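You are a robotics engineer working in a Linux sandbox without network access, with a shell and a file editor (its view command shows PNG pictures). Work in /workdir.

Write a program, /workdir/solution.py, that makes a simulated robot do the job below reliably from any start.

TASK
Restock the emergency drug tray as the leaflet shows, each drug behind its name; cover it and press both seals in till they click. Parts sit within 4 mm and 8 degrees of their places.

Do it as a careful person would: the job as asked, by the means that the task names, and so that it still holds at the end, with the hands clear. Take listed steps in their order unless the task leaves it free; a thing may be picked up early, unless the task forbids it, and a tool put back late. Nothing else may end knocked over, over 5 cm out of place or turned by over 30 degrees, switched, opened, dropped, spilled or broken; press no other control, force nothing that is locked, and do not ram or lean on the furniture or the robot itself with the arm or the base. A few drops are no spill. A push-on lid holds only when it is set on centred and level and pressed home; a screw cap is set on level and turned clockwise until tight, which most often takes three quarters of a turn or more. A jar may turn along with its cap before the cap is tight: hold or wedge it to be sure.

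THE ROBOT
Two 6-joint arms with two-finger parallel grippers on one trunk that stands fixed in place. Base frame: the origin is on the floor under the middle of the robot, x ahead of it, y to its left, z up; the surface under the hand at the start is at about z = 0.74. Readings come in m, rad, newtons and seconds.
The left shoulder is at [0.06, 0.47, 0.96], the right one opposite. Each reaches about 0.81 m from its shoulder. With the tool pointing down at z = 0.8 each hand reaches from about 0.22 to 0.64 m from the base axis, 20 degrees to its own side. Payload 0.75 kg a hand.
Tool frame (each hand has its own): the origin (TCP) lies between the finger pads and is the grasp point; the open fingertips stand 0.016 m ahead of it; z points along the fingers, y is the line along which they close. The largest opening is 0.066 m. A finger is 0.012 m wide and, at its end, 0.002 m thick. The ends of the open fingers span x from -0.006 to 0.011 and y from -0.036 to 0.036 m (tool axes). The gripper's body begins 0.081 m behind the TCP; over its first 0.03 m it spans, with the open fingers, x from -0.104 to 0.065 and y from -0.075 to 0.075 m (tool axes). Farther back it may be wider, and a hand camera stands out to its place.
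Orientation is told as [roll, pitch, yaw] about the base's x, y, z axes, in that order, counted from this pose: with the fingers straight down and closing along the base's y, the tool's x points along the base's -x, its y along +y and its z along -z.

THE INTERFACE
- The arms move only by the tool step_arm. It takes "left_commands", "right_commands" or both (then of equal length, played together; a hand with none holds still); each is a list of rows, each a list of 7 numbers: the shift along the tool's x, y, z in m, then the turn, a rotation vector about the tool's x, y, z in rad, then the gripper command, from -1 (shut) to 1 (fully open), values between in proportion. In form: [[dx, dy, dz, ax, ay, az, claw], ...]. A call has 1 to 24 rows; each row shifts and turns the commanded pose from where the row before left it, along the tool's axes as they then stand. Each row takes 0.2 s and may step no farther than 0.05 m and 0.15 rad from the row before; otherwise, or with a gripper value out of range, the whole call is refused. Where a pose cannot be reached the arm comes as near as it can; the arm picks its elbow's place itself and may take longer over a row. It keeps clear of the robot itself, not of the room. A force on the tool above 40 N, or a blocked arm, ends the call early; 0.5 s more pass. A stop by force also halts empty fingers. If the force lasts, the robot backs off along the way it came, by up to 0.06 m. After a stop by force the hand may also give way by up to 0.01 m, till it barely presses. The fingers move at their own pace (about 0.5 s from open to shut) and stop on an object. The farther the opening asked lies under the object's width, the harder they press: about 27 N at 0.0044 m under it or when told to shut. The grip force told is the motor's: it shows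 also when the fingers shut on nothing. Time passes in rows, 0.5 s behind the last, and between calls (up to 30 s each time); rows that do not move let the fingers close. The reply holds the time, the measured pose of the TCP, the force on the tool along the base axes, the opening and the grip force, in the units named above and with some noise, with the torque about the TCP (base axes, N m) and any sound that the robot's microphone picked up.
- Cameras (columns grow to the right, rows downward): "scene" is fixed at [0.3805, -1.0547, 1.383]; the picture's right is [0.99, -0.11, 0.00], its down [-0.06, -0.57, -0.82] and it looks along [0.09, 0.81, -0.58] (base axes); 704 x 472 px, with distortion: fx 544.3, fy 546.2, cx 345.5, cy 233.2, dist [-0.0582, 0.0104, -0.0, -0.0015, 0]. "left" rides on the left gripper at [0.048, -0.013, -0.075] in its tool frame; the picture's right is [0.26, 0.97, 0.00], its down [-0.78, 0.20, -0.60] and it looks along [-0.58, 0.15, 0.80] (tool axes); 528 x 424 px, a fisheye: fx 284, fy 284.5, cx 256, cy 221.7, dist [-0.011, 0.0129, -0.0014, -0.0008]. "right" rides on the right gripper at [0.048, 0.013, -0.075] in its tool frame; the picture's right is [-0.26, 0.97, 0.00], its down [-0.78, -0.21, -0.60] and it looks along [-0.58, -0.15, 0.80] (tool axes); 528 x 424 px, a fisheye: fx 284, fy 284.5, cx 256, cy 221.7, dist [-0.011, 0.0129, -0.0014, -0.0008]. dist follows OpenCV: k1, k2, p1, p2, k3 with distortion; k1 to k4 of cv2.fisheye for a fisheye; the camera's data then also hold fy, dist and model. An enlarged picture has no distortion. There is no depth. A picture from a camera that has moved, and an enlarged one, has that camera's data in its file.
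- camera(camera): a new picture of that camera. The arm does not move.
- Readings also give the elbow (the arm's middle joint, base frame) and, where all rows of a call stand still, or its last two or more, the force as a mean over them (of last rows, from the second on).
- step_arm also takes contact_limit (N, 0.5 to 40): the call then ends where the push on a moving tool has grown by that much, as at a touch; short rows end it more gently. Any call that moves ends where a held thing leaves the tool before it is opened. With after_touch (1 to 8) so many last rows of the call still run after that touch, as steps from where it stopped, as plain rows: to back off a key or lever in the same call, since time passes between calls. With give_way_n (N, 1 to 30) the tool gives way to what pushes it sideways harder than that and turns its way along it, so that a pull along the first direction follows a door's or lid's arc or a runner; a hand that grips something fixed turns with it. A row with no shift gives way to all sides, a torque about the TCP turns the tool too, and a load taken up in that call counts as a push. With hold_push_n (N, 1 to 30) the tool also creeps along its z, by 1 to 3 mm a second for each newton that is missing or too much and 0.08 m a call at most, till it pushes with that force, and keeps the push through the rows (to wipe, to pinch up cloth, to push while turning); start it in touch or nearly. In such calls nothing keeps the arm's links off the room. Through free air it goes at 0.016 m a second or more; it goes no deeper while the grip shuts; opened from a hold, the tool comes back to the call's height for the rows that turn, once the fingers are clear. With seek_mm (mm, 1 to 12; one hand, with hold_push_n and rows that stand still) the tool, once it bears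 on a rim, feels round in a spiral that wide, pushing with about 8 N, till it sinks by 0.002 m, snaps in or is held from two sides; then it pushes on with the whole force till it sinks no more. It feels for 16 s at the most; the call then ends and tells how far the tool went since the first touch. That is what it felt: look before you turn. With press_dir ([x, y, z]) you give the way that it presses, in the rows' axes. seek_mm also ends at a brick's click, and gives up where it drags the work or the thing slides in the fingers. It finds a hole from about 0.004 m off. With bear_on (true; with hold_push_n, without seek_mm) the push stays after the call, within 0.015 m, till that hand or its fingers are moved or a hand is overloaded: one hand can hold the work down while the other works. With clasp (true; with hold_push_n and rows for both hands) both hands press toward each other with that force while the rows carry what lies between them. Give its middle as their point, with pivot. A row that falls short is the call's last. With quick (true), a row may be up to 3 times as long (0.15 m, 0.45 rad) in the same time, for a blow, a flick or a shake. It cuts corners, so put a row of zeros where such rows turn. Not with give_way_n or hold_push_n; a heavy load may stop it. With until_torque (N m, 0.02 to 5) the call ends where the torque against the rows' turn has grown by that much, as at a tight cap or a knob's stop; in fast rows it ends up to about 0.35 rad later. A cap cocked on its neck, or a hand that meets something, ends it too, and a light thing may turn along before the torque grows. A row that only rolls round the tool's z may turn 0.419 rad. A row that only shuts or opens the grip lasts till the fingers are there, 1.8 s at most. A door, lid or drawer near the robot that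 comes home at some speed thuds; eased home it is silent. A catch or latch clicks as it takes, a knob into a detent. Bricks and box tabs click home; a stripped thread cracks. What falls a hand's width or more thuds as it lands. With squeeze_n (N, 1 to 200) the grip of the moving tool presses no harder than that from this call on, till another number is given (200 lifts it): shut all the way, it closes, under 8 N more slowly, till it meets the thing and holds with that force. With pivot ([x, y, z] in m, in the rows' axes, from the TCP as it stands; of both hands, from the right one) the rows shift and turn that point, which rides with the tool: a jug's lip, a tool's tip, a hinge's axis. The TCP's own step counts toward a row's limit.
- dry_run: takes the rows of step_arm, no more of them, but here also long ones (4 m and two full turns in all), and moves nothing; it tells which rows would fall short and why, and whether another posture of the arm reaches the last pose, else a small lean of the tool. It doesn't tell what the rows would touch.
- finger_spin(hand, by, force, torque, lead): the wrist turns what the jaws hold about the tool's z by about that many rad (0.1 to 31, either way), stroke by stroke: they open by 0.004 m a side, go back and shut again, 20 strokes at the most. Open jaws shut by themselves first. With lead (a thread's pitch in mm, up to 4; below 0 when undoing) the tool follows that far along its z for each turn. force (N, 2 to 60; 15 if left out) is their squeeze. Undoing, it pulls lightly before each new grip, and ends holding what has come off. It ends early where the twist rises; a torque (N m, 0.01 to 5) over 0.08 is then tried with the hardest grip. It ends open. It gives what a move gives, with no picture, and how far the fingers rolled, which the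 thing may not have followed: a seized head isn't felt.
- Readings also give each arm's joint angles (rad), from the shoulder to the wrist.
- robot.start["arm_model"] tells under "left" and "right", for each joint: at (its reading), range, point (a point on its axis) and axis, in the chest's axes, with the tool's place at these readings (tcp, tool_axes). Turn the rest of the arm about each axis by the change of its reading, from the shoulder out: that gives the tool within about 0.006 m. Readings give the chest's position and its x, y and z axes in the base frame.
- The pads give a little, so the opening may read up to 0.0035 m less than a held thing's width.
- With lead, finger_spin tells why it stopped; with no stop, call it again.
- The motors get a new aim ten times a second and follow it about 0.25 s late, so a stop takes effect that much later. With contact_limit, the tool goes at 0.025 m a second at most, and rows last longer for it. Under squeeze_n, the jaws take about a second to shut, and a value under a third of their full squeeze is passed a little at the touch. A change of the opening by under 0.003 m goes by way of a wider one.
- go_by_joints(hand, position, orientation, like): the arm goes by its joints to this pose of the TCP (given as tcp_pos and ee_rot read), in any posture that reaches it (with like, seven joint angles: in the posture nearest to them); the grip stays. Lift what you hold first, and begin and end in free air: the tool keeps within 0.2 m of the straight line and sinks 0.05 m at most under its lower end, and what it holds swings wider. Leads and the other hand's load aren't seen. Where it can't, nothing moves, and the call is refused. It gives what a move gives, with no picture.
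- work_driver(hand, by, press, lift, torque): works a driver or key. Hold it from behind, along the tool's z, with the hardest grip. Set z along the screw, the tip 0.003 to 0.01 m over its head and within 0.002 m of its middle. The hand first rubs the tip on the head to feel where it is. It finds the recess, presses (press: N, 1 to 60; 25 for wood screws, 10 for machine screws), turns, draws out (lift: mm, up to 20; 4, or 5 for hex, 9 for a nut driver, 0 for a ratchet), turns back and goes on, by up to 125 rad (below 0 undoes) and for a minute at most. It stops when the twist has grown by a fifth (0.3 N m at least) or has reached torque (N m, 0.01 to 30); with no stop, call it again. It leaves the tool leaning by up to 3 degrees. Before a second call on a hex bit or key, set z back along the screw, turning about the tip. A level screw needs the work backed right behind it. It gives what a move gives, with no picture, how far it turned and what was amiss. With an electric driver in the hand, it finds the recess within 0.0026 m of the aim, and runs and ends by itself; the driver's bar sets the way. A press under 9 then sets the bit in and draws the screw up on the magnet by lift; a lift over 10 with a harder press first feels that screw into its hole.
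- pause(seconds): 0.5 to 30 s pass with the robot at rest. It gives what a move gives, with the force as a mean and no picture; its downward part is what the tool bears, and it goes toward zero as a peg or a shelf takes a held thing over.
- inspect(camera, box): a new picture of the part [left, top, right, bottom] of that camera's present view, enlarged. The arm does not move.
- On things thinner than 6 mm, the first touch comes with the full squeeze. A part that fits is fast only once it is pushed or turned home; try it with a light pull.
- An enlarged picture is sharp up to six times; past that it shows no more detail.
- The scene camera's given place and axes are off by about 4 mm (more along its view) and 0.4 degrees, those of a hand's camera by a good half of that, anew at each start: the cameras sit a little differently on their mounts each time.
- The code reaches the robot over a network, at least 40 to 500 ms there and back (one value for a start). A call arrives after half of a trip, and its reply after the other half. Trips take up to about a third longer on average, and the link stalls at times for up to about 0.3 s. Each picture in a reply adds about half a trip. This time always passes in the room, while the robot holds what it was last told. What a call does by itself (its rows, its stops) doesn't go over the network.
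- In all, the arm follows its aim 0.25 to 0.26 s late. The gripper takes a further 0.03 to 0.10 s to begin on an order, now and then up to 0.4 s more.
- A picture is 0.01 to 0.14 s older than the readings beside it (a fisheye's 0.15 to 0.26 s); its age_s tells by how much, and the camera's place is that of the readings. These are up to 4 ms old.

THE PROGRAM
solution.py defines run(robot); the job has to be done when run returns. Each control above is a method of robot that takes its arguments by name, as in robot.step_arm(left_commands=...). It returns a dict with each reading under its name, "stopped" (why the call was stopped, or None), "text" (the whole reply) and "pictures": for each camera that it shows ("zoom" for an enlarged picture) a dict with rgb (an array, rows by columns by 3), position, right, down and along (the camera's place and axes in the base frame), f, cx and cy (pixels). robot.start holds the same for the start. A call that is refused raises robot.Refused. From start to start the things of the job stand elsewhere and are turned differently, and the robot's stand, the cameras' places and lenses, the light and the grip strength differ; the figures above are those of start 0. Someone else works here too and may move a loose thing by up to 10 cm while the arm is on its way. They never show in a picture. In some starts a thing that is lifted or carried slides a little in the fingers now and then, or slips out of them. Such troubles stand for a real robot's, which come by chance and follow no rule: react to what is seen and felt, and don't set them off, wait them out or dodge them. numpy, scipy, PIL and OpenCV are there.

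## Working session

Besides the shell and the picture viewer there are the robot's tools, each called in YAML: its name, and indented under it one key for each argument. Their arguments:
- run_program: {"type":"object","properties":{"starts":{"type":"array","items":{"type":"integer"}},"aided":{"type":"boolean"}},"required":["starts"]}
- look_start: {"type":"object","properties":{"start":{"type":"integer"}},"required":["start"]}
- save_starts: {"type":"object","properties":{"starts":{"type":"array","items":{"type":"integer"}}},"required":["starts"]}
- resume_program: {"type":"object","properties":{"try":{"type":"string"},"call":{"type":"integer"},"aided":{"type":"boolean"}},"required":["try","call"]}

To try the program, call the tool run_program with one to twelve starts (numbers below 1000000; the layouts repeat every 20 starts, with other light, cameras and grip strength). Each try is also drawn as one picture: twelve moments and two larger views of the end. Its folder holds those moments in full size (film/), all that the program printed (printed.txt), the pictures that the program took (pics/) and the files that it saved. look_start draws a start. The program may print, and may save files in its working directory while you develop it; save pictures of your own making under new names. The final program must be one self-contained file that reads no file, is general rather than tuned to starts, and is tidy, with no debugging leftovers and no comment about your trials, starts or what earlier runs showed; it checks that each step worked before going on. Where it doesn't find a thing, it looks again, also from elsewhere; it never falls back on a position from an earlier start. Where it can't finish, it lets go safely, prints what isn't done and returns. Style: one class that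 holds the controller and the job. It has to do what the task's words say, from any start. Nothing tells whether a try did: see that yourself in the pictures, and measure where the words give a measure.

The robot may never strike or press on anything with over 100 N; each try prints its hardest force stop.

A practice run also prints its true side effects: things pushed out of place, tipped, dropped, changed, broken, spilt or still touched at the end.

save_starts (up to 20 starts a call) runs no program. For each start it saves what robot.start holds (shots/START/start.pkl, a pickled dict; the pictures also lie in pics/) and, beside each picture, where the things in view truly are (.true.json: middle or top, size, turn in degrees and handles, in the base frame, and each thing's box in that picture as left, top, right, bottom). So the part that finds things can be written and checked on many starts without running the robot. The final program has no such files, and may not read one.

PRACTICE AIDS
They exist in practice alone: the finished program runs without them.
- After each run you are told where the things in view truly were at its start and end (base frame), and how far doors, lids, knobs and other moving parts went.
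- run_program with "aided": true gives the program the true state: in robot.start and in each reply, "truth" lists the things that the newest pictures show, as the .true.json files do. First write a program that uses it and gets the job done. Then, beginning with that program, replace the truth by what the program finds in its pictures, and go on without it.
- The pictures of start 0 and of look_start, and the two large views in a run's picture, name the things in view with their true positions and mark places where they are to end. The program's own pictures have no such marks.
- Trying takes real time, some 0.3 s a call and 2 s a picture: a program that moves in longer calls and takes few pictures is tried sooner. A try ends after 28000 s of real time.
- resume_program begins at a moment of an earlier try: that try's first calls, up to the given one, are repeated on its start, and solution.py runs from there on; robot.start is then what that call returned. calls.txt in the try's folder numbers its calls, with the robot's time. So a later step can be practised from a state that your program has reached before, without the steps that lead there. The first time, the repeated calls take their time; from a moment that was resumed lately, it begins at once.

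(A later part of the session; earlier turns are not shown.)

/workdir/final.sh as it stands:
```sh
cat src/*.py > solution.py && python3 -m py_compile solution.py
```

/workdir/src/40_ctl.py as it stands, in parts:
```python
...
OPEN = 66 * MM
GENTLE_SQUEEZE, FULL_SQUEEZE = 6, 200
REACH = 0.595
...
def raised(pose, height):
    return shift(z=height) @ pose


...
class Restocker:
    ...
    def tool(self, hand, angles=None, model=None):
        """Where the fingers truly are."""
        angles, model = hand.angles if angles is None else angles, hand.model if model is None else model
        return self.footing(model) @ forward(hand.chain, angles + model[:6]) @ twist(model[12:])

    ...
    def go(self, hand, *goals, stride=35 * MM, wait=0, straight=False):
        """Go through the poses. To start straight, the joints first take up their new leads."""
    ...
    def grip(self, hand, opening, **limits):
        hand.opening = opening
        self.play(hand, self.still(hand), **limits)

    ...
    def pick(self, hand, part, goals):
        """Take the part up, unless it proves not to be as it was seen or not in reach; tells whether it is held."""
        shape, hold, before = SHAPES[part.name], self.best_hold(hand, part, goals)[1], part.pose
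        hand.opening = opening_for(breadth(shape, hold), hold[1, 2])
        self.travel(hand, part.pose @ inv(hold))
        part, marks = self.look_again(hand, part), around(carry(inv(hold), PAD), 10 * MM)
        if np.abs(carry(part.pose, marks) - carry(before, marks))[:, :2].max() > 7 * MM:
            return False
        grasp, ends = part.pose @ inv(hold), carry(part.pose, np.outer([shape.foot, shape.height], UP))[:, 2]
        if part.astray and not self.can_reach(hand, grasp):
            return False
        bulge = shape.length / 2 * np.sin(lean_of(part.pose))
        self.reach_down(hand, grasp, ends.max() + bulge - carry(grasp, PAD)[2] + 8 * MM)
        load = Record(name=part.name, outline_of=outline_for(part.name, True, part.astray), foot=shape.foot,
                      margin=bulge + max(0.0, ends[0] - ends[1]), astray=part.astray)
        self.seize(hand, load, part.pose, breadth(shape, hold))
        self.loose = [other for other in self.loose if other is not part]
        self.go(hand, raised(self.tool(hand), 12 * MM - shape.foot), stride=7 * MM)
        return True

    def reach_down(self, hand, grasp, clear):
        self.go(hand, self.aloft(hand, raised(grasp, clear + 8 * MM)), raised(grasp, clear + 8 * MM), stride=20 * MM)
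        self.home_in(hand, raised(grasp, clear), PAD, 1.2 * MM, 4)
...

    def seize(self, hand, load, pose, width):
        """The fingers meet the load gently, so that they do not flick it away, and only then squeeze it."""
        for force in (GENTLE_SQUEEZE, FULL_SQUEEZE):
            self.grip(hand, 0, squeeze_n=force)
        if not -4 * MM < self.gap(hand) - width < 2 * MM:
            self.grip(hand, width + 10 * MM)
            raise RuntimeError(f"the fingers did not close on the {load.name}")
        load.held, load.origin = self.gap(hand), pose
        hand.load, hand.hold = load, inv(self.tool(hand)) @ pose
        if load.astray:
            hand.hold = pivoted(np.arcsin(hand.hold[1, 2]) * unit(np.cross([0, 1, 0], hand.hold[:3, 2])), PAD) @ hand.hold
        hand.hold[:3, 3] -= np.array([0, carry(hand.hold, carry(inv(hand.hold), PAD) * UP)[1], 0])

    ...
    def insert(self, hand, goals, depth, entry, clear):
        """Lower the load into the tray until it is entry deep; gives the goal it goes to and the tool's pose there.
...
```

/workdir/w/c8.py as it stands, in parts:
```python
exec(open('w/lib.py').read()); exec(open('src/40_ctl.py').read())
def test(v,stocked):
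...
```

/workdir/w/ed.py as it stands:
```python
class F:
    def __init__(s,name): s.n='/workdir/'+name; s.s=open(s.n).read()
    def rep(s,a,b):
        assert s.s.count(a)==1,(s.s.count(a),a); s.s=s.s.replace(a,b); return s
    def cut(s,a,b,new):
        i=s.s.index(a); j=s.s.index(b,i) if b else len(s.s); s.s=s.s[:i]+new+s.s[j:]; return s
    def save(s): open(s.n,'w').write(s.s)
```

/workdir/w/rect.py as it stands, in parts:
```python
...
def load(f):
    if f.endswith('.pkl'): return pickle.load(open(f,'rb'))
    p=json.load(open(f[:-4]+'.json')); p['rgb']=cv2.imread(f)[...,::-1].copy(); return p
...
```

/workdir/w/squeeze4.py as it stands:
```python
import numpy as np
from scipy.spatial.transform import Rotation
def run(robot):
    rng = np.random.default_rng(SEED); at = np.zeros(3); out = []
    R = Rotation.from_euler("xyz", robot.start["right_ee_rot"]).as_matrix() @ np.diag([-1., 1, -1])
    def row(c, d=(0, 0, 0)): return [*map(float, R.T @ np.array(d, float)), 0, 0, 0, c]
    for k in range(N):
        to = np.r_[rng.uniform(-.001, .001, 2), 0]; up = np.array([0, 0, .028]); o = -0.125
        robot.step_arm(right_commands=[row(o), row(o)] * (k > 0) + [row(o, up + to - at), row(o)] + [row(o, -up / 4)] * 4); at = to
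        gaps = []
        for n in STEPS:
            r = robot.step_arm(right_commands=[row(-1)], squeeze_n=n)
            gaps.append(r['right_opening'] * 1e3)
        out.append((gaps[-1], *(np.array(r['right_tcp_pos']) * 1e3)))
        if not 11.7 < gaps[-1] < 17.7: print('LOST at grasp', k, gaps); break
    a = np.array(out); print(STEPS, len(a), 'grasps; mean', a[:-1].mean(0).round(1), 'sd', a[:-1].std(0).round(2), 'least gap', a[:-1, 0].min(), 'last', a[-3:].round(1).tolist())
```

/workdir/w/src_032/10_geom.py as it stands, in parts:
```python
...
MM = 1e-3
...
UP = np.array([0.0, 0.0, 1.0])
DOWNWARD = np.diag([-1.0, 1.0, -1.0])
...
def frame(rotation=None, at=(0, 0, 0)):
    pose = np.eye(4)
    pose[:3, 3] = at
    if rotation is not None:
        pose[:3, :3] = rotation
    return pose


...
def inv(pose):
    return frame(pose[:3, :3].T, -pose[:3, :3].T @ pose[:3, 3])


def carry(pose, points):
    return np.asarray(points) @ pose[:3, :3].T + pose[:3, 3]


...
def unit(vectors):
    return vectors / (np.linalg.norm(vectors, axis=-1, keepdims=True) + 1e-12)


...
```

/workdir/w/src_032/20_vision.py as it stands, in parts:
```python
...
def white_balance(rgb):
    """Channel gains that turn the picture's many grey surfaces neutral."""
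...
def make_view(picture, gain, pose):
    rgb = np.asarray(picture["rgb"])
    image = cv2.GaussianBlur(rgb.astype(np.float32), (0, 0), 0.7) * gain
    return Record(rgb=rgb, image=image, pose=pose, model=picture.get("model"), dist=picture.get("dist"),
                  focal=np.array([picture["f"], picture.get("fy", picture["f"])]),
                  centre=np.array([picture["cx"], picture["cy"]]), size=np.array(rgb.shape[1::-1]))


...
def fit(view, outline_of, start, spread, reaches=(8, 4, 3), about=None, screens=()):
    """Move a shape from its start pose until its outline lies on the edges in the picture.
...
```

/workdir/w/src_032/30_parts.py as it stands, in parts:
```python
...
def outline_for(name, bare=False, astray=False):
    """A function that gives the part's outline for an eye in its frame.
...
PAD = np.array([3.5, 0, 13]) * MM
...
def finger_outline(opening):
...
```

resume_program:
  try: "039_start113"
  call: 537

```text
start 113: the program ran to its end; ended at 1148 s after 142 calls; force stops 0; side effects: none; picture: runs/045_start113/film.png
truly, at the start (base frame, m): emergency drug tray middle [0.463, -0.279, 0.757], turned -87.0 degrees; adrenaline vial middle [0.383, -0.026, 0.772], turned -115.0 degrees; adrenaline vial middle [0.328, 0.028, 0.772], turned -78.0 degrees; adrenaline vial middle [0.438, 0.082, 0.772], turned -91.0 degrees; atropine vial middle [0.383, 0.136, 0.772], turned -104.0 degrees; atropine vial middle [0.438, -0.026, 0.772], turned -67.0 degrees; atropine vial middle [0.328, 0.136, 0.772], turned -80.0 degrees; naloxone vial middle [0.383, 0.082, 0.772], turned -93.0 degrees; naloxone vial middle [0.438, 0.028, 0.772], turned -106.0 degrees; amiodarone vial middle [0.328, -0.026, 0.772], turned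 -69.0 degrees; amiodarone vial middle [0.438, 0.136, 0.772], turned -82.0 degrees; lidocaine vial middle [0.328, 0.082, 0.772], turned -95.0 degrees; lidocaine vial middle [0.383, 0.028, 0.772], turned -108.0 degrees; glucose vial middle [0.503, 0.127, 0.782], turned -98.0 degrees; calcium carton middle [0.573, 0.125, 0.779], turned -85.0 degrees; glucose vial middle [0.503, 0.052, 0.782], turned -78.0 degrees
truly, at the end (base frame, m): emergency drug tray middle [0.463, -0.279, 0.757], turned -87.0 degrees; adrenaline vial middle [0.401, -0.178, 0.78], turned -113.0 degrees; adrenaline vial middle [0.404, -0.22, 0.78], turned -66.0 degrees; adrenaline vial middle [0.407, -0.262, 0.78], turned -59.0 degrees; atropine vial middle [0.414, -0.386, 0.78], turned -105.0 degrees; atropine vial middle [0.409, -0.303, 0.78], turned -46.0 degrees; atropine vial middle [0.411, -0.346, 0.78], turned -77.0 degrees; naloxone vial middle [0.455, -0.217, 0.78], turned -127.0 degrees; naloxone vial middle [0.454, -0.174, 0.78], turned -104.0 degrees; amiodarone vial middle [0.458, -0.259, 0.78], turned -67.0 degrees; amiodarone vial middle [0.461, -0.301, 0.78], turned -71.0 degrees; lidocaine vial middle [0.463, -0.342, 0.78], turned -92.0 degrees; lidocaine vial middle [0.465, -0.384, 0.78], turned -82.0 degrees; glucose vial middle [0.519, -0.243, 0.79], turned -96.0 degrees; calcium carton middle [0.522, -0.309, 0.787], turned -87.0 degrees; glucose vial middle [0.516, -0.178, 0.79], turned -76.0 degrees
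LOST at grasp 70 [0.0]
(200,) 71 grasps; mean [ 14.4 567.7 -29.3 793.7] sd [0.25 1.56 1.97 2.4 ] least gap 13.5 last [[14.0, 566.0, -24.6, 792.2], [14.0, 565.4, -25.6, 792.2], [0.0, 564.3, -26.8, 791.1]]
```

```bash
cd /workdir; (echo "SEED=2; N=300; STEPS=(12,)"; cat w/squeeze4.py) > solution.py
```

```text
(no output)
```

resume_program:
  try: "039_start113"
  call: 537

```text
start 113: the program ran to its end; ended at 1041 s after 66 calls; force stops 0; side effects: none; picture: runs/046_start113/film.png
truly, at the start (base frame, m): emergency drug tray middle [0.463, -0.279, 0.757], turned -87.0 degrees; adrenaline vial middle [0.383, -0.026, 0.772], turned -115.0 degrees; adrenaline vial middle [0.328, 0.028, 0.772], turned -78.0 degrees; adrenaline vial middle [0.438, 0.082, 0.772], turned -91.0 degrees; atropine vial middle [0.383, 0.136, 0.772], turned -104.0 degrees; atropine vial middle [0.438, -0.026, 0.772], turned -67.0 degrees; atropine vial middle [0.328, 0.136, 0.772], turned -80.0 degrees; naloxone vial middle [0.383, 0.082, 0.772], turned -93.0 degrees; naloxone vial middle [0.438, 0.028, 0.772], turned -106.0 degrees; amiodarone vial middle [0.328, -0.026, 0.772], turned -69.0 degrees; amiodarone vial middle [0.438, 0.136, 0.772], turned -82.0 degrees; lidocaine vial middle [0.328, 0.082, 0.772], turned -95.0 degrees; lidocaine vial middle [0.383, 0.028, 0.772], turned -108.0 degrees; glucose vial middle [0.503, 0.127, 0.782], turned -98.0 degrees; calcium carton middle [0.573, 0.125, 0.779], turned -85.0 degrees; glucose vial middle [0.503, 0.052, 0.782], turned -78.0 degrees
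truly, at the end (base frame, m): emergency drug tray middle [0.463, -0.279, 0.757], turned -87.0 degrees; adrenaline vial middle [0.401, -0.178, 0.78], turned -113.0 degrees; adrenaline vial middle [0.404, -0.22, 0.78], turned -66.0 degrees; adrenaline vial middle [0.407, -0.262, 0.78], turned -59.0 degrees; atropine vial middle [0.414, -0.386, 0.78], turned -105.0 degrees; atropine vial middle [0.409, -0.303, 0.78], turned -46.0 degrees; atropine vial middle [0.411, -0.346, 0.78], turned -77.0 degrees; naloxone vial middle [0.455, -0.217, 0.78], turned -127.0 degrees; naloxone vial middle [0.454, -0.174, 0.78], turned -104.0 degrees; amiodarone vial middle [0.458, -0.259, 0.78], turned -67.0 degrees; amiodarone vial middle [0.461, -0.301, 0.78], turned -71.0 degrees; lidocaine vial middle [0.463, -0.342, 0.78], turned -92.0 degrees; lidocaine vial middle [0.465, -0.384, 0.78], turned -82.0 degrees; glucose vial middle [0.519, -0.243, 0.79], turned -96.0 degrees; calcium carton middle [0.522, -0.309, 0.787], turned -87.0 degrees; glucose vial middle [0.516, -0.178, 0.79], turned -76.0 degrees
LOST at grasp 32 [0.0]
(12,) 33 grasps; mean [ 14.9 568.6 -30.5 794.6] sd [0.54 0.85 0.79 1.61] least gap 12.7 last [[13.2, 566.5, -31.8, 791.6], [12.7, 567.0, -29.9, 792.5], [0.0, 566.5, -30.8, 791.6]]
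```

```bash
cd /workdir && sh final.sh
```

```text
(no output)
```

```bash
cd /workdir; cat > w/probe4.py <<'E'

def run(robot):
    def read(s): return frame(Rotation.from_euler("xyz", s["right_ee_rot"]).as_matrix() @ DOWNWARD, s["right_tcp_pos"])
    def given(p): return frame(Rotation.from_matrix(np.array([p["right"], p["down"], p["along"]]).T).as_matrix(), p["position"])
    O = -0.125
    s = robot.step_arm(right_commands=[[0] * 6 + [O]] * 2); T = read(s)
    def row(c, d=(0, 0, 0)): return [*map(float, T[:3, :3].T @ np.array(d, float)), 0, 0, 0, c]
    p = robot.camera(camera='right')['pictures']['right']
    gain = white_balance(p['rgb']); gm = inv(T) @ given(p); o = finger_outline(s['right_opening'])
    f = fit(make_view(p, gain, gm), lambda e: o, np.eye(4), [2.5] * 3 + [0.25] * 3, (25, 16, 10, 6, 4, 3), about=frame(at=np.array([48, 0, -75]) * MM))
    mount = inv(f.pose) @ gm
    out = unit(T[:3, 2] * [1, 1, 0]); B = np.array([out, np.cross(UP, out), UP])
    seal = frame(at=carry(T, PAD) - 14 * MM * UP)
    def see(s, seal):
        Z = robot.inspect(camera='right', box=[185, 100, 355, 270])['pictures']['zoom']
        return fit(make_view(Z, gain, read(s) @ mount), outline_for('seal'), seal, [3, 3, 3, 2, 2, 0.01], (40, 25, 16, 10, 6, 4, 3))
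    def off(s, seal): return B @ (carry(read(s), PAD) - carry(seal, 14 * MM * UP)) / MM
    up = 0.028 * UP; seal = see(s, seal).pose; rows = []
    for want in WANT:
        for k in range(3):
            fix = np.clip(np.array(want) - off(s, seal), -4, 4) * 0.7 * MM @ B
            s = robot.step_arm(right_commands=[row(O, up + fix), row(O)] + [row(O, -up / 4)] * 4 + [row(O)])
            if np.abs(np.array(want) - off(s, seal)).max() < 1.3: break
        f = see(s, seal); seal = f.pose if f.share > .6 else seal
        for n in STEPS: c = robot.step_arm(right_commands=[row(-1)], squeeze_n=n)
        a, gap = off(s, seal), c['right_opening'] * 1e3
        rows.append([*a, gap, *(off(c, seal) - a), f.share])
        if gap < 11.7: print('LOST'); break
        robot.step_arm(right_commands=[row(O)])
    rows = np.array(rows); np.save('rows.npy', rows)
    print(len(rows), 'grasps: out side up gap | hand moved out side up | share')
    for want in dict.fromkeys(WANT[:len(rows)]):
        a = rows[[w == want for w in WANT[:len(rows)]]]
        print(want, len(a), a.mean(0).round(1), 'least gap', a[:, 3].min().round(1), 'largest move', np.abs(a[:, 4:7]).max(0).round(1))
    print('last', rows[-1].round(1))
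E
(cat src/10_geom.py src/20_vision.py src/30_parts.py; echo "STEPS=(200,); WANT=[w for w in [(3,0,0),(5,0,0),(3,0,-3),(3,0,3),(1.5,0,0),(0,0,0),(0,0,-3),(0,0,3),(-1.5,0,0),(-3,0,0),(-4.5,0,0)] for _ in range(7)]"; cat w/probe4.py) > solution.py && python3 -m py_compile solution.py
```

```text
(no output)
```

resume_program:
  try: "039_start113"
  call: 537

```text
start 113: the program ran to its end; ended at 982 s after 65 calls; force stops 0; side effects: none; picture: runs/047_start113/film.png
truly, at the start (base frame, m): emergency drug tray middle [0.463, -0.279, 0.757], turned -87.0 degrees; adrenaline vial middle [0.383, -0.026, 0.772], turned -115.0 degrees; adrenaline vial middle [0.328, 0.028, 0.772], turned -78.0 degrees; adrenaline vial middle [0.438, 0.082, 0.772], turned -91.0 degrees; atropine vial middle [0.383, 0.136, 0.772], turned -104.0 degrees; atropine vial middle [0.438, -0.026, 0.772], turned -67.0 degrees; atropine vial middle [0.328, 0.136, 0.772], turned -80.0 degrees; naloxone vial middle [0.383, 0.082, 0.772], turned -93.0 degrees; naloxone vial middle [0.438, 0.028, 0.772], turned -106.0 degrees; amiodarone vial middle [0.328, -0.026, 0.772], turned -69.0 degrees; amiodarone vial middle [0.438, 0.136, 0.772], turned -82.0 degrees; lidocaine vial middle [0.328, 0.082, 0.772], turned -95.0 degrees; lidocaine vial middle [0.383, 0.028, 0.772], turned -108.0 degrees; glucose vial middle [0.503, 0.127, 0.782], turned -98.0 degrees; calcium carton middle [0.573, 0.125, 0.779], turned -85.0 degrees; glucose vial middle [0.503, 0.052, 0.782], turned -78.0 degrees
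truly, at the end (base frame, m): emergency drug tray middle [0.463, -0.279, 0.757], turned -87.0 degrees; adrenaline vial middle [0.401, -0.178, 0.78], turned -113.0 degrees; adrenaline vial middle [0.404, -0.22, 0.78], turned -66.0 degrees; adrenaline vial middle [0.407, -0.262, 0.78], turned -59.0 degrees; atropine vial middle [0.414, -0.386, 0.78], turned -105.0 degrees; atropine vial middle [0.409, -0.303, 0.78], turned -46.0 degrees; atropine vial middle [0.411, -0.346, 0.78], turned -77.0 degrees; naloxone vial middle [0.455, -0.217, 0.78], turned -127.0 degrees; naloxone vial middle [0.454, -0.174, 0.78], turned -104.0 degrees; amiodarone vial middle [0.458, -0.259, 0.78], turned -67.0 degrees; amiodarone vial middle [0.461, -0.301, 0.78], turned -71.0 degrees; lidocaine vial middle [0.463, -0.342, 0.78], turned -92.0 degrees; lidocaine vial middle [0.465, -0.384, 0.78], turned -82.0 degrees; glucose vial middle [0.519, -0.243, 0.79], turned -96.0 degrees; calcium carton middle [0.522, -0.309, 0.787], turned -87.0 degrees; glucose vial middle [0.516, -0.178, 0.79], turned -76.0 degrees
LOST
12 grasps: out side up gap | hand moved out side up | share
(3, 0, 0) 7 [ 3.1  0.1 -0.1 14.5  0.2 -0.1 -0.3  0.9] least gap 14.2 largest move [0.8 0.5 0.9]
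(5, 0, 0) 5 [ 4.7 -0.2 -0.  12.   0.1  0.2 -0.5  0.7] least gap 0.0 largest move [2.1 2.2 3. ]
last [ 3.9 -1.3  0.3  0.  -1.1  1.9 -3.   0. ]
```

```bash
cd /workdir && sh final.sh
```

```text
(no output)
```

```bash
cd /workdir; cmp solution.py w/final_039.py && echo "solution = final_039"; python3 - <<'E'
import numpy as np,cv2,glob,os
np.set_printoptions(suppress=True,linewidth=150)
print(np.load('runs/047_start113/rows.npy').round(1))
fs=sorted(glob.glob('runs/047_start113/pics/*zoom.png'))[-6:]
ims=[cv2.resize(cv2.imread(f),(440,440)) for f in fs]
for im,f in zip(ims,fs): cv2.putText(im,os.path.basename(f),(4,16),0,.55,(0,0,255),2)
cv2.imwrite('w/a.png',np.vstack([np.hstack(ims[:3]),np.hstack(ims[3:])]))
E
```

```text
solution = final_039
[[ 3.9 -1.4  1.9 14.2  0.2  0.4 -0.5  0.9]
 [ 3.8  2.   0.8 14.6 -0.  -0.4 -0.3  1. ]
 [ 2.3  0.7 -1.4 14.7  0.7 -0.5  0.5  0.9]
 [ 3.  -0.5  0.2 14.4  0.8 -0.3  0.1  0.9]
 [ 3.7 -0.   0.5 14.8 -0.1 -0.1 -0.2  0.9]
 [ 3.3 -0.5 -0.5 14.4 -0.2  0.1 -0.7  0.9]
 [ 1.4  0.1 -2.1 14.6 -0.1 -0.1 -0.9  1. ]
 [ 3.9 -1.4  0.5 14.8  0.1  1.3 -0.2  0.9]
 [ 5.8 -1.2 -0.4 14.3 -0.2  0.2 -0.4  0.9]
 [ 5.9  1.3  0.9 14.4 -0.2 -0.4 -1.   0.9]
 [ 4.1  1.7 -1.6 16.6  2.1 -2.2  2.1  1. ]
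 [ 3.9 -1.3  0.3  0.  -1.1  1.9 -3.   0. ]]
```

View /workdir/w/a.png

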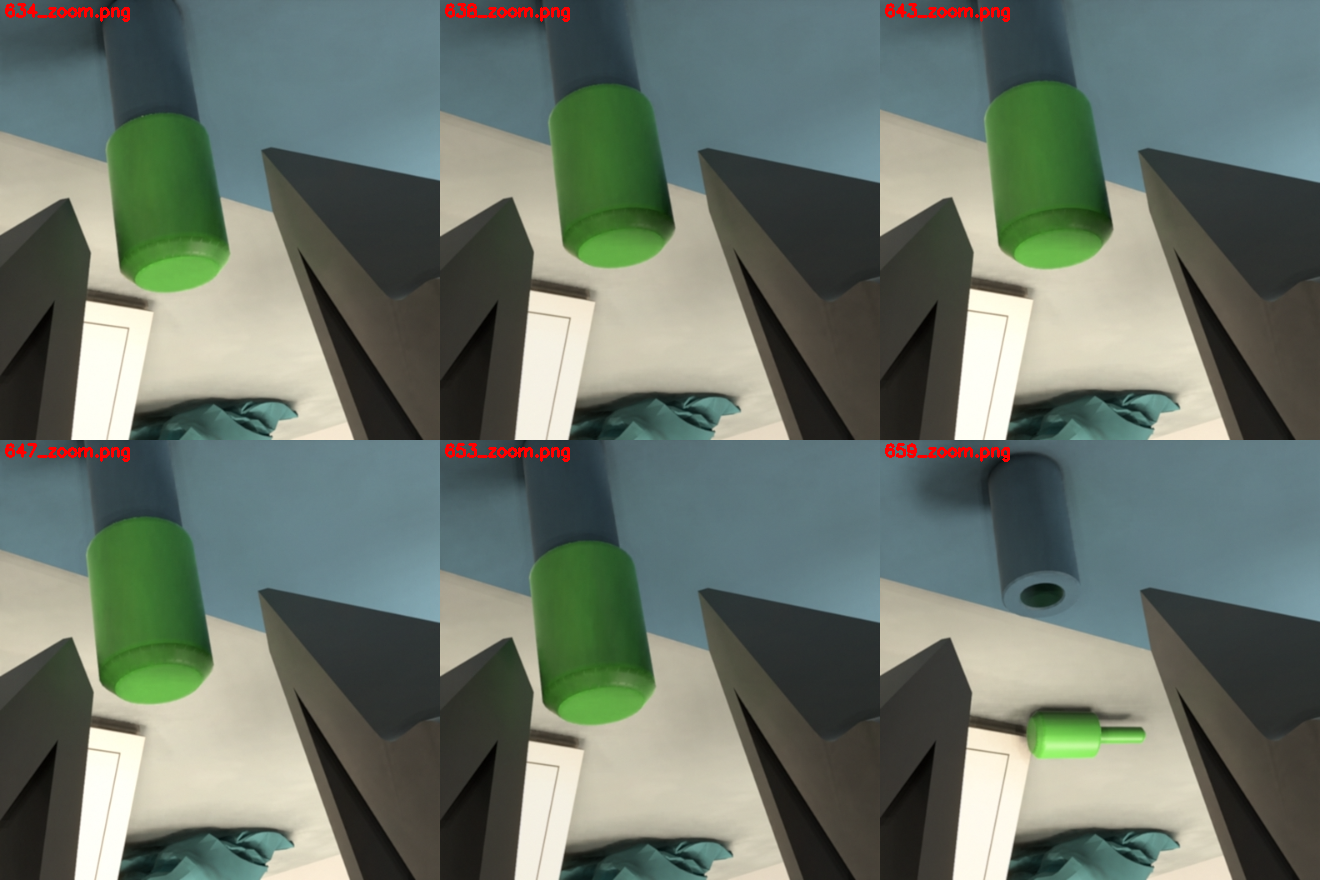

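```bash
cd /workdir; (cat src/10_geom.py src/20_vision.py src/30_parts.py; echo "STEPS=(10,); WANT=[w for w in [(3,0,0),(5,0,0),(3,0,-3),(3,0,3),(2,2,0),(2,-2,0),(1.5,0,0),(0,0,0),(0,0,-3),(0,0,3),(-1.5,0,0),(-3,0,0),(-4.5,0,0)] for _ in range(10)]"; cat w/probe4.py) > solution.py && python3 -m py_compile solution.py
```

```text
(no output)
```

resume_program:
  try: "039_start113"
  call: 537

```text
start 113: the program ran to its end; ended at 1862 s after 655 calls; force stops 0; side effects: none; picture: runs/048_start113/film.png
truly, at the start (base frame, m): emergency drug tray middle [0.463, -0.279, 0.757], turned -87.0 degrees; adrenaline vial middle [0.383, -0.026, 0.772], turned -115.0 degrees; adrenaline vial middle [0.328, 0.028, 0.772], turned -78.0 degrees; adrenaline vial middle [0.438, 0.082, 0.772], turned -91.0 degrees; atropine vial middle [0.383, 0.136, 0.772], turned -104.0 degrees; atropine vial middle [0.438, -0.026, 0.772], turned -67.0 degrees; atropine vial middle [0.328, 0.136, 0.772], turned -80.0 degrees; naloxone vial middle [0.383, 0.082, 0.772], turned -93.0 degrees; naloxone vial middle [0.438, 0.028, 0.772], turned -106.0 degrees; amiodarone vial middle [0.328, -0.026, 0.772], turned -69.0 degrees; amiodarone vial middle [0.438, 0.136, 0.772], turned -82.0 degrees; lidocaine vial middle [0.328, 0.082, 0.772], turned -95.0 degrees; lidocaine vial middle [0.383, 0.028, 0.772], turned -108.0 degrees; glucose vial middle [0.503, 0.127, 0.782], turned -98.0 degrees; calcium carton middle [0.573, 0.125, 0.779], turned -85.0 degrees; glucose vial middle [0.503, 0.052, 0.782], turned -78.0 degrees
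truly, at the end (base frame, m): emergency drug tray middle [0.463, -0.279, 0.757], turned -87.0 degrees; adrenaline vial middle [0.401, -0.178, 0.78], turned -113.0 degrees; adrenaline vial middle [0.404, -0.22, 0.78], turned -66.0 degrees; adrenaline vial middle [0.407, -0.262, 0.78], turned -59.0 degrees; atropine vial middle [0.414, -0.386, 0.78], turned -105.0 degrees; atropine vial middle [0.409, -0.303, 0.78], turned -46.0 degrees; atropine vial middle [0.411, -0.346, 0.78], turned -77.0 degrees; naloxone vial middle [0.455, -0.217, 0.78], turned -127.0 degrees; naloxone vial middle [0.454, -0.174, 0.78], turned -104.0 degrees; amiodarone vial middle [0.458, -0.259, 0.78], turned -67.0 degrees; amiodarone vial middle [0.461, -0.301, 0.78], turned -71.0 degrees; lidocaine vial middle [0.463, -0.342, 0.78], turned -92.0 degrees; lidocaine vial middle [0.465, -0.384, 0.78], turned -82.0 degrees; glucose vial middle [0.519, -0.243, 0.79], turned -96.0 degrees; calcium carton middle [0.522, -0.309, 0.787], turned -87.0 degrees; glucose vial middle [0.516, -0.178, 0.79], turned -76.0 degrees
130 grasps: out side up gap | hand moved out side up | share
(3, 0, 0) 10 [ 3.3 -0.   0.8 15.1 -0.4 -0.  -1.7  0.9] least gap 15.0 largest move [1.3 1.2 3.2]
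(5, 0, 0) 10 [ 4.9  0.   0.1 15.1 -0.2  0.  -1.3  0.9] least gap 14.8 largest move [1.  0.8 2.4]
(3, 0, -3) 10 [ 2.9  0.1 -3.1 15.1  0.5 -0.  -0.6  0.9] least gap 14.9 largest move [1.6 0.9 1.8]
(3, 0, 3) 10 [ 2.9  0.1  3.4 15.1 -0.4 -0.  -1.8  0.5] least gap 14.8 largest move [1.5 1.5 5.2]
(2, 2, 0) 10 [ 2.3  2.2  0.2 15.  -0.3  0.2 -1.5  0.4] least gap 14.9 largest move [1.4 1.2 3.5]
(2, -2, 0) 10 [ 1.6 -2.2 -0.6 15.1 -0.4  0.7 -1.9  0.4] least gap 14.8 largest move [1.7 1.8 4. ]
(1.5, 0, 0) 10 [ 1.7 -0.1  0.1 15.1 -0.4  0.1 -1.8  0.4] least gap 14.9 largest move [1.6 1.2 4.3]
(0, 0, 0) 10 [-0.1  0.4 -0.2 15.2 -0.4  0.1 -2.1  0.5] least gap 14.8 largest move [1.6 1.6 4.6]
(0, 0, -3) 10 [-0.   0.2 -2.5 15.1 -0.4  0.  -1.8  0.4] least gap 14.9 largest move [1.9 1.2 4.5]
(0, 0, 3) 10 [-0.1  0.5  2.4 15.1 -0.1  0.1 -1.4  0.5] least gap 14.9 largest move [1.6 1.  3.4]
(-1.5, 0, 0) 10 [-1.2  0.2  0.1 15.1 -0.3  0.2 -1.5  0.5] least gap 14.9 largest move [1.6 0.7 4.3]
(-3, 0, 0) 10 [-2.7  0.1  0.7 15.1 -0.1  0.3 -1.3  0.5] least gap 14.9 largest move [0.6 1.5 2.6]
(-4.5, 0, 0) 10 [-4.2  0.1 -0.1 15.2 -0.4  0.5 -1.4  0.5] least gap 14.7 largest move [1.7 1.6 3.8]
last [-4.3  1.3 -0.1 15.1 -0.3  0.3 -0.6  0.5]
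```

```bash
cd /workdir && sh final.sh; python3 -c "
import numpy as np,glob
np.set_printoptions(suppress=True,linewidth=150)
print(np.load(sorted(glob.glob('runs/*/rows.npy'))[-1])[-5:].round(1))"
```

```text
[[-4.3  0.8 -0.3 15.5  0.4  0.6 -1.4  0.5]
 [-5.1 -0.9 -0.6 14.7 -0.7  1.6 -2.8  0.5]
 [-5.  -0.4 -1.1 15.4  0.3  0.1 -0.9  0.5]
 [-4.5  0.  -1.3 15.   0.3  0.  -0.8  0.5]
 [-4.3  1.3 -0.1 15.1 -0.3  0.3 -0.6  0.5]]
```

```bash
cd /workdir; cmp solution.py w/final_039.py && echo "solution = final_039"; cat > w/squeeze5.py <<'E'
import cv2, numpy as np
from scipy.spatial.transform import Rotation
def run(robot):
    R = Rotation.from_euler("xyz", robot.start["right_ee_rot"]).as_matrix() @ np.diag([-1., 1, -1])
    def row(c, d=(0, 0, 0)): return [*map(float, R.T @ np.array(d, float)), 0, 0, 0, c]
    ims = []
    def snap(): ims.append(np.asarray(robot.inspect(camera='right', box=[165, 80, 375, 290])['pictures']['zoom']['rgb'])[..., ::-1])
    robot.step_arm(right_commands=[row(-1)], squeeze_n=10); snap()
    robot.step_arm(right_commands=[row(-1, (0, 0, .007))] * 9 + [row(-1)] * 2); snap()
    gaps = []
    for k in range(120):
        gaps.append([robot.step_arm(right_commands=[row(-1)], squeeze_n=n)['right_opening'] * 1e3 for n in (10, 200)])
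        if k == 0: snap()
        if min(gaps[-1]) < 11.7: print('LOST', k); break
    snap(); g = np.array(gaps); print(len(g), g.min(0), g.max(0))
    cv2.imwrite('p0.png', np.hstack([cv2.resize(i, (400, 400)) for i in ims]))
E
cp w/squeeze5.py solution.py
```

```text
solution = final_039
```

resume_program:
  try: "039_start113"
  call: 537

```text
start 113: the program ran to its end; ended at 1191 s after 246 calls; force stops 0; side effects: crash seal1 is still touched; picture: runs/049_start113/film.png
truly, at the start (base frame, m): emergency drug tray middle [0.463, -0.279, 0.757], turned -87.0 degrees; adrenaline vial middle [0.383, -0.026, 0.772], turned -115.0 degrees; adrenaline vial middle [0.328, 0.028, 0.772], turned -78.0 degrees; adrenaline vial middle [0.438, 0.082, 0.772], turned -91.0 degrees; atropine vial middle [0.383, 0.136, 0.772], turned -104.0 degrees; atropine vial middle [0.438, -0.026, 0.772], turned -67.0 degrees; atropine vial middle [0.328, 0.136, 0.772], turned -80.0 degrees; naloxone vial middle [0.383, 0.082, 0.772], turned -93.0 degrees; naloxone vial middle [0.438, 0.028, 0.772], turned -106.0 degrees; amiodarone vial middle [0.328, -0.026, 0.772], turned -69.0 degrees; amiodarone vial middle [0.438, 0.136, 0.772], turned -82.0 degrees; lidocaine vial middle [0.328, 0.082, 0.772], turned -95.0 degrees; lidocaine vial middle [0.383, 0.028, 0.772], turned -108.0 degrees; glucose vial middle [0.503, 0.127, 0.782], turned -98.0 degrees; calcium carton middle [0.573, 0.125, 0.779], turned -85.0 degrees; glucose vial middle [0.503, 0.052, 0.782], turned -78.0 degrees
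truly, at the end (base frame, m): emergency drug tray middle [0.463, -0.279, 0.757], turned -87.0 degrees; adrenaline vial middle [0.401, -0.178, 0.78], turned -113.0 degrees; adrenaline vial middle [0.404, -0.22, 0.78], turned -66.0 degrees; adrenaline vial middle [0.407, -0.262, 0.78], turned -59.0 degrees; atropine vial middle [0.414, -0.386, 0.78], turned -105.0 degrees; atropine vial middle [0.409, -0.303, 0.78], turned -46.0 degrees; atropine vial middle [0.411, -0.346, 0.78], turned -77.0 degrees; naloxone vial middle [0.455, -0.217, 0.78], turned -127.0 degrees; naloxone vial middle [0.454, -0.174, 0.78], turned -104.0 degrees; amiodarone vial middle [0.458, -0.259, 0.78], turned -67.0 degrees; amiodarone vial middle [0.461, -0.301, 0.78], turned -71.0 degrees; lidocaine vial middle [0.463, -0.342, 0.78], turned -92.0 degrees; lidocaine vial middle [0.465, -0.384, 0.78], turned -82.0 degrees; glucose vial middle [0.519, -0.243, 0.79], turned -96.0 degrees; calcium carton middle [0.522, -0.309, 0.787], turned -87.0 degrees; glucose vial middle [0.516, -0.178, 0.79], turned -76.0 degrees
120 [14.6 14.1] [15.5 14.9]
```

```bash
cd /workdir && sh final.sh; cp $(ls -d runs/*_start113 | tail -1)/p0.png w/a.png
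```

```text
(no output)
```

View /workdir/w/a.png

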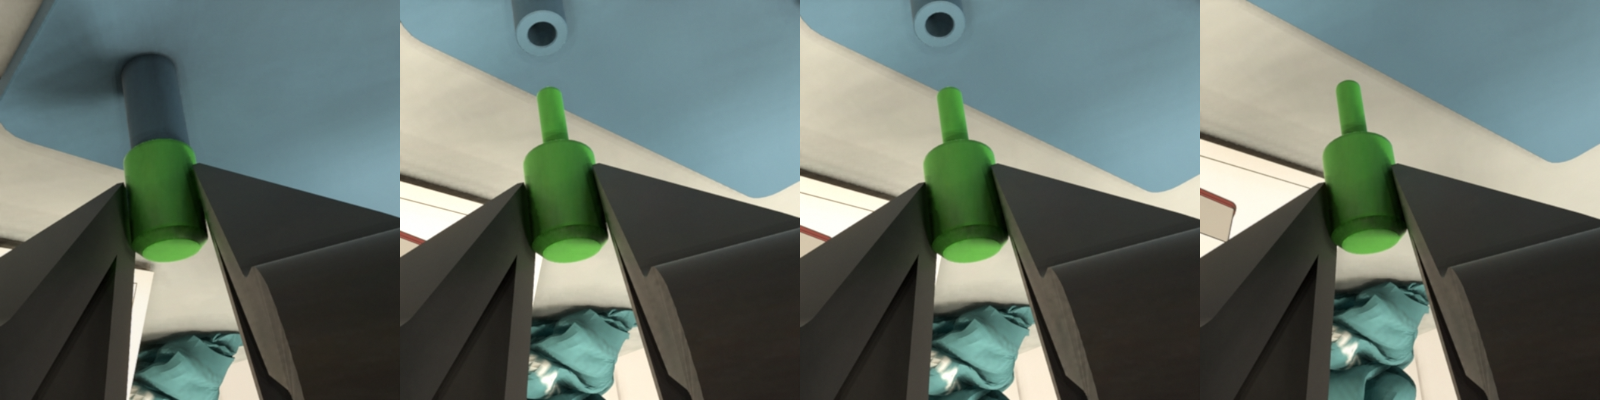

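```bash
cd /workdir && python3 - <<'E'
import sys; sys.path.insert(0,'w')
from ed import F
f=F('src/40_ctl.py')
f.rep('''    def seize(self, hand, load, pose, width):
        """The fingers meet the load gently, so that they do not flick it away, and only then squeeze it."""
        for force in (GENTLE_SQUEEZE, FULL_SQUEEZE):
            self.grip(hand, 0, squeeze_n=force)
''','''    def seize(self, hand, load, pose, width):
        """Shut the fingers on the load; a seal is held lightly for as long as its pin is in its post."""
        self.grip(hand, 0, squeeze_n=LIGHT_SQUEEZE if load.name == "seal" else FULL_SQUEEZE)
''')
f.rep('GENTLE_SQUEEZE, FULL_SQUEEZE = 6, 200','LIGHT_SQUEEZE, FULL_SQUEEZE = 10, 200')
f.rep('''        self.go(hand, raised(self.tool(hand), 12 * MM - shape.foot), stride=7 * MM)
        return True
''','''        self.go(hand, raised(self.tool(hand), 12 * MM - shape.foot), stride=7 * MM)
        if part.name == "seal":
            self.grip(hand, 0, squeeze_n=FULL_SQUEEZE)
        return True
''')
f.save()
E
sh final.sh && diff w/final_032.py solution.py; cp solution.py w/final_050.py
```

```text
692a693
> LIGHT_SQUEEZE, FULL_SQUEEZE = 10, 200
832c833
<     def play(self, hand, rows):
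---
>     def play(self, hand, rows, **limits):
834c835
<             reply = self.take(self.robot.step_arm(**{hand.side + "_commands": rows[begin:begin + 24]}))
---
>             reply = self.take(self.robot.step_arm(**{hand.side + "_commands": rows[begin:begin + 24]}, **limits))
912c913
<     def grip(self, hand, opening):
---
>     def grip(self, hand, opening, **limits):
914c915
<         self.play(hand, self.still(hand))
---
>         self.play(hand, self.still(hand), **limits)
1367a1369,1370
>         if part.name == "seal":
>             self.grip(hand, 0, squeeze_n=FULL_SQUEEZE)
1376c1379,1380
<         self.grip(hand, 0)
---
>         """Shut the fingers on the load; a seal is held lightly for as long as its pin is in its post."""
>         self.grip(hand, 0, squeeze_n=LIGHT_SQUEEZE if load.name == "seal" else FULL_SQUEEZE)
```

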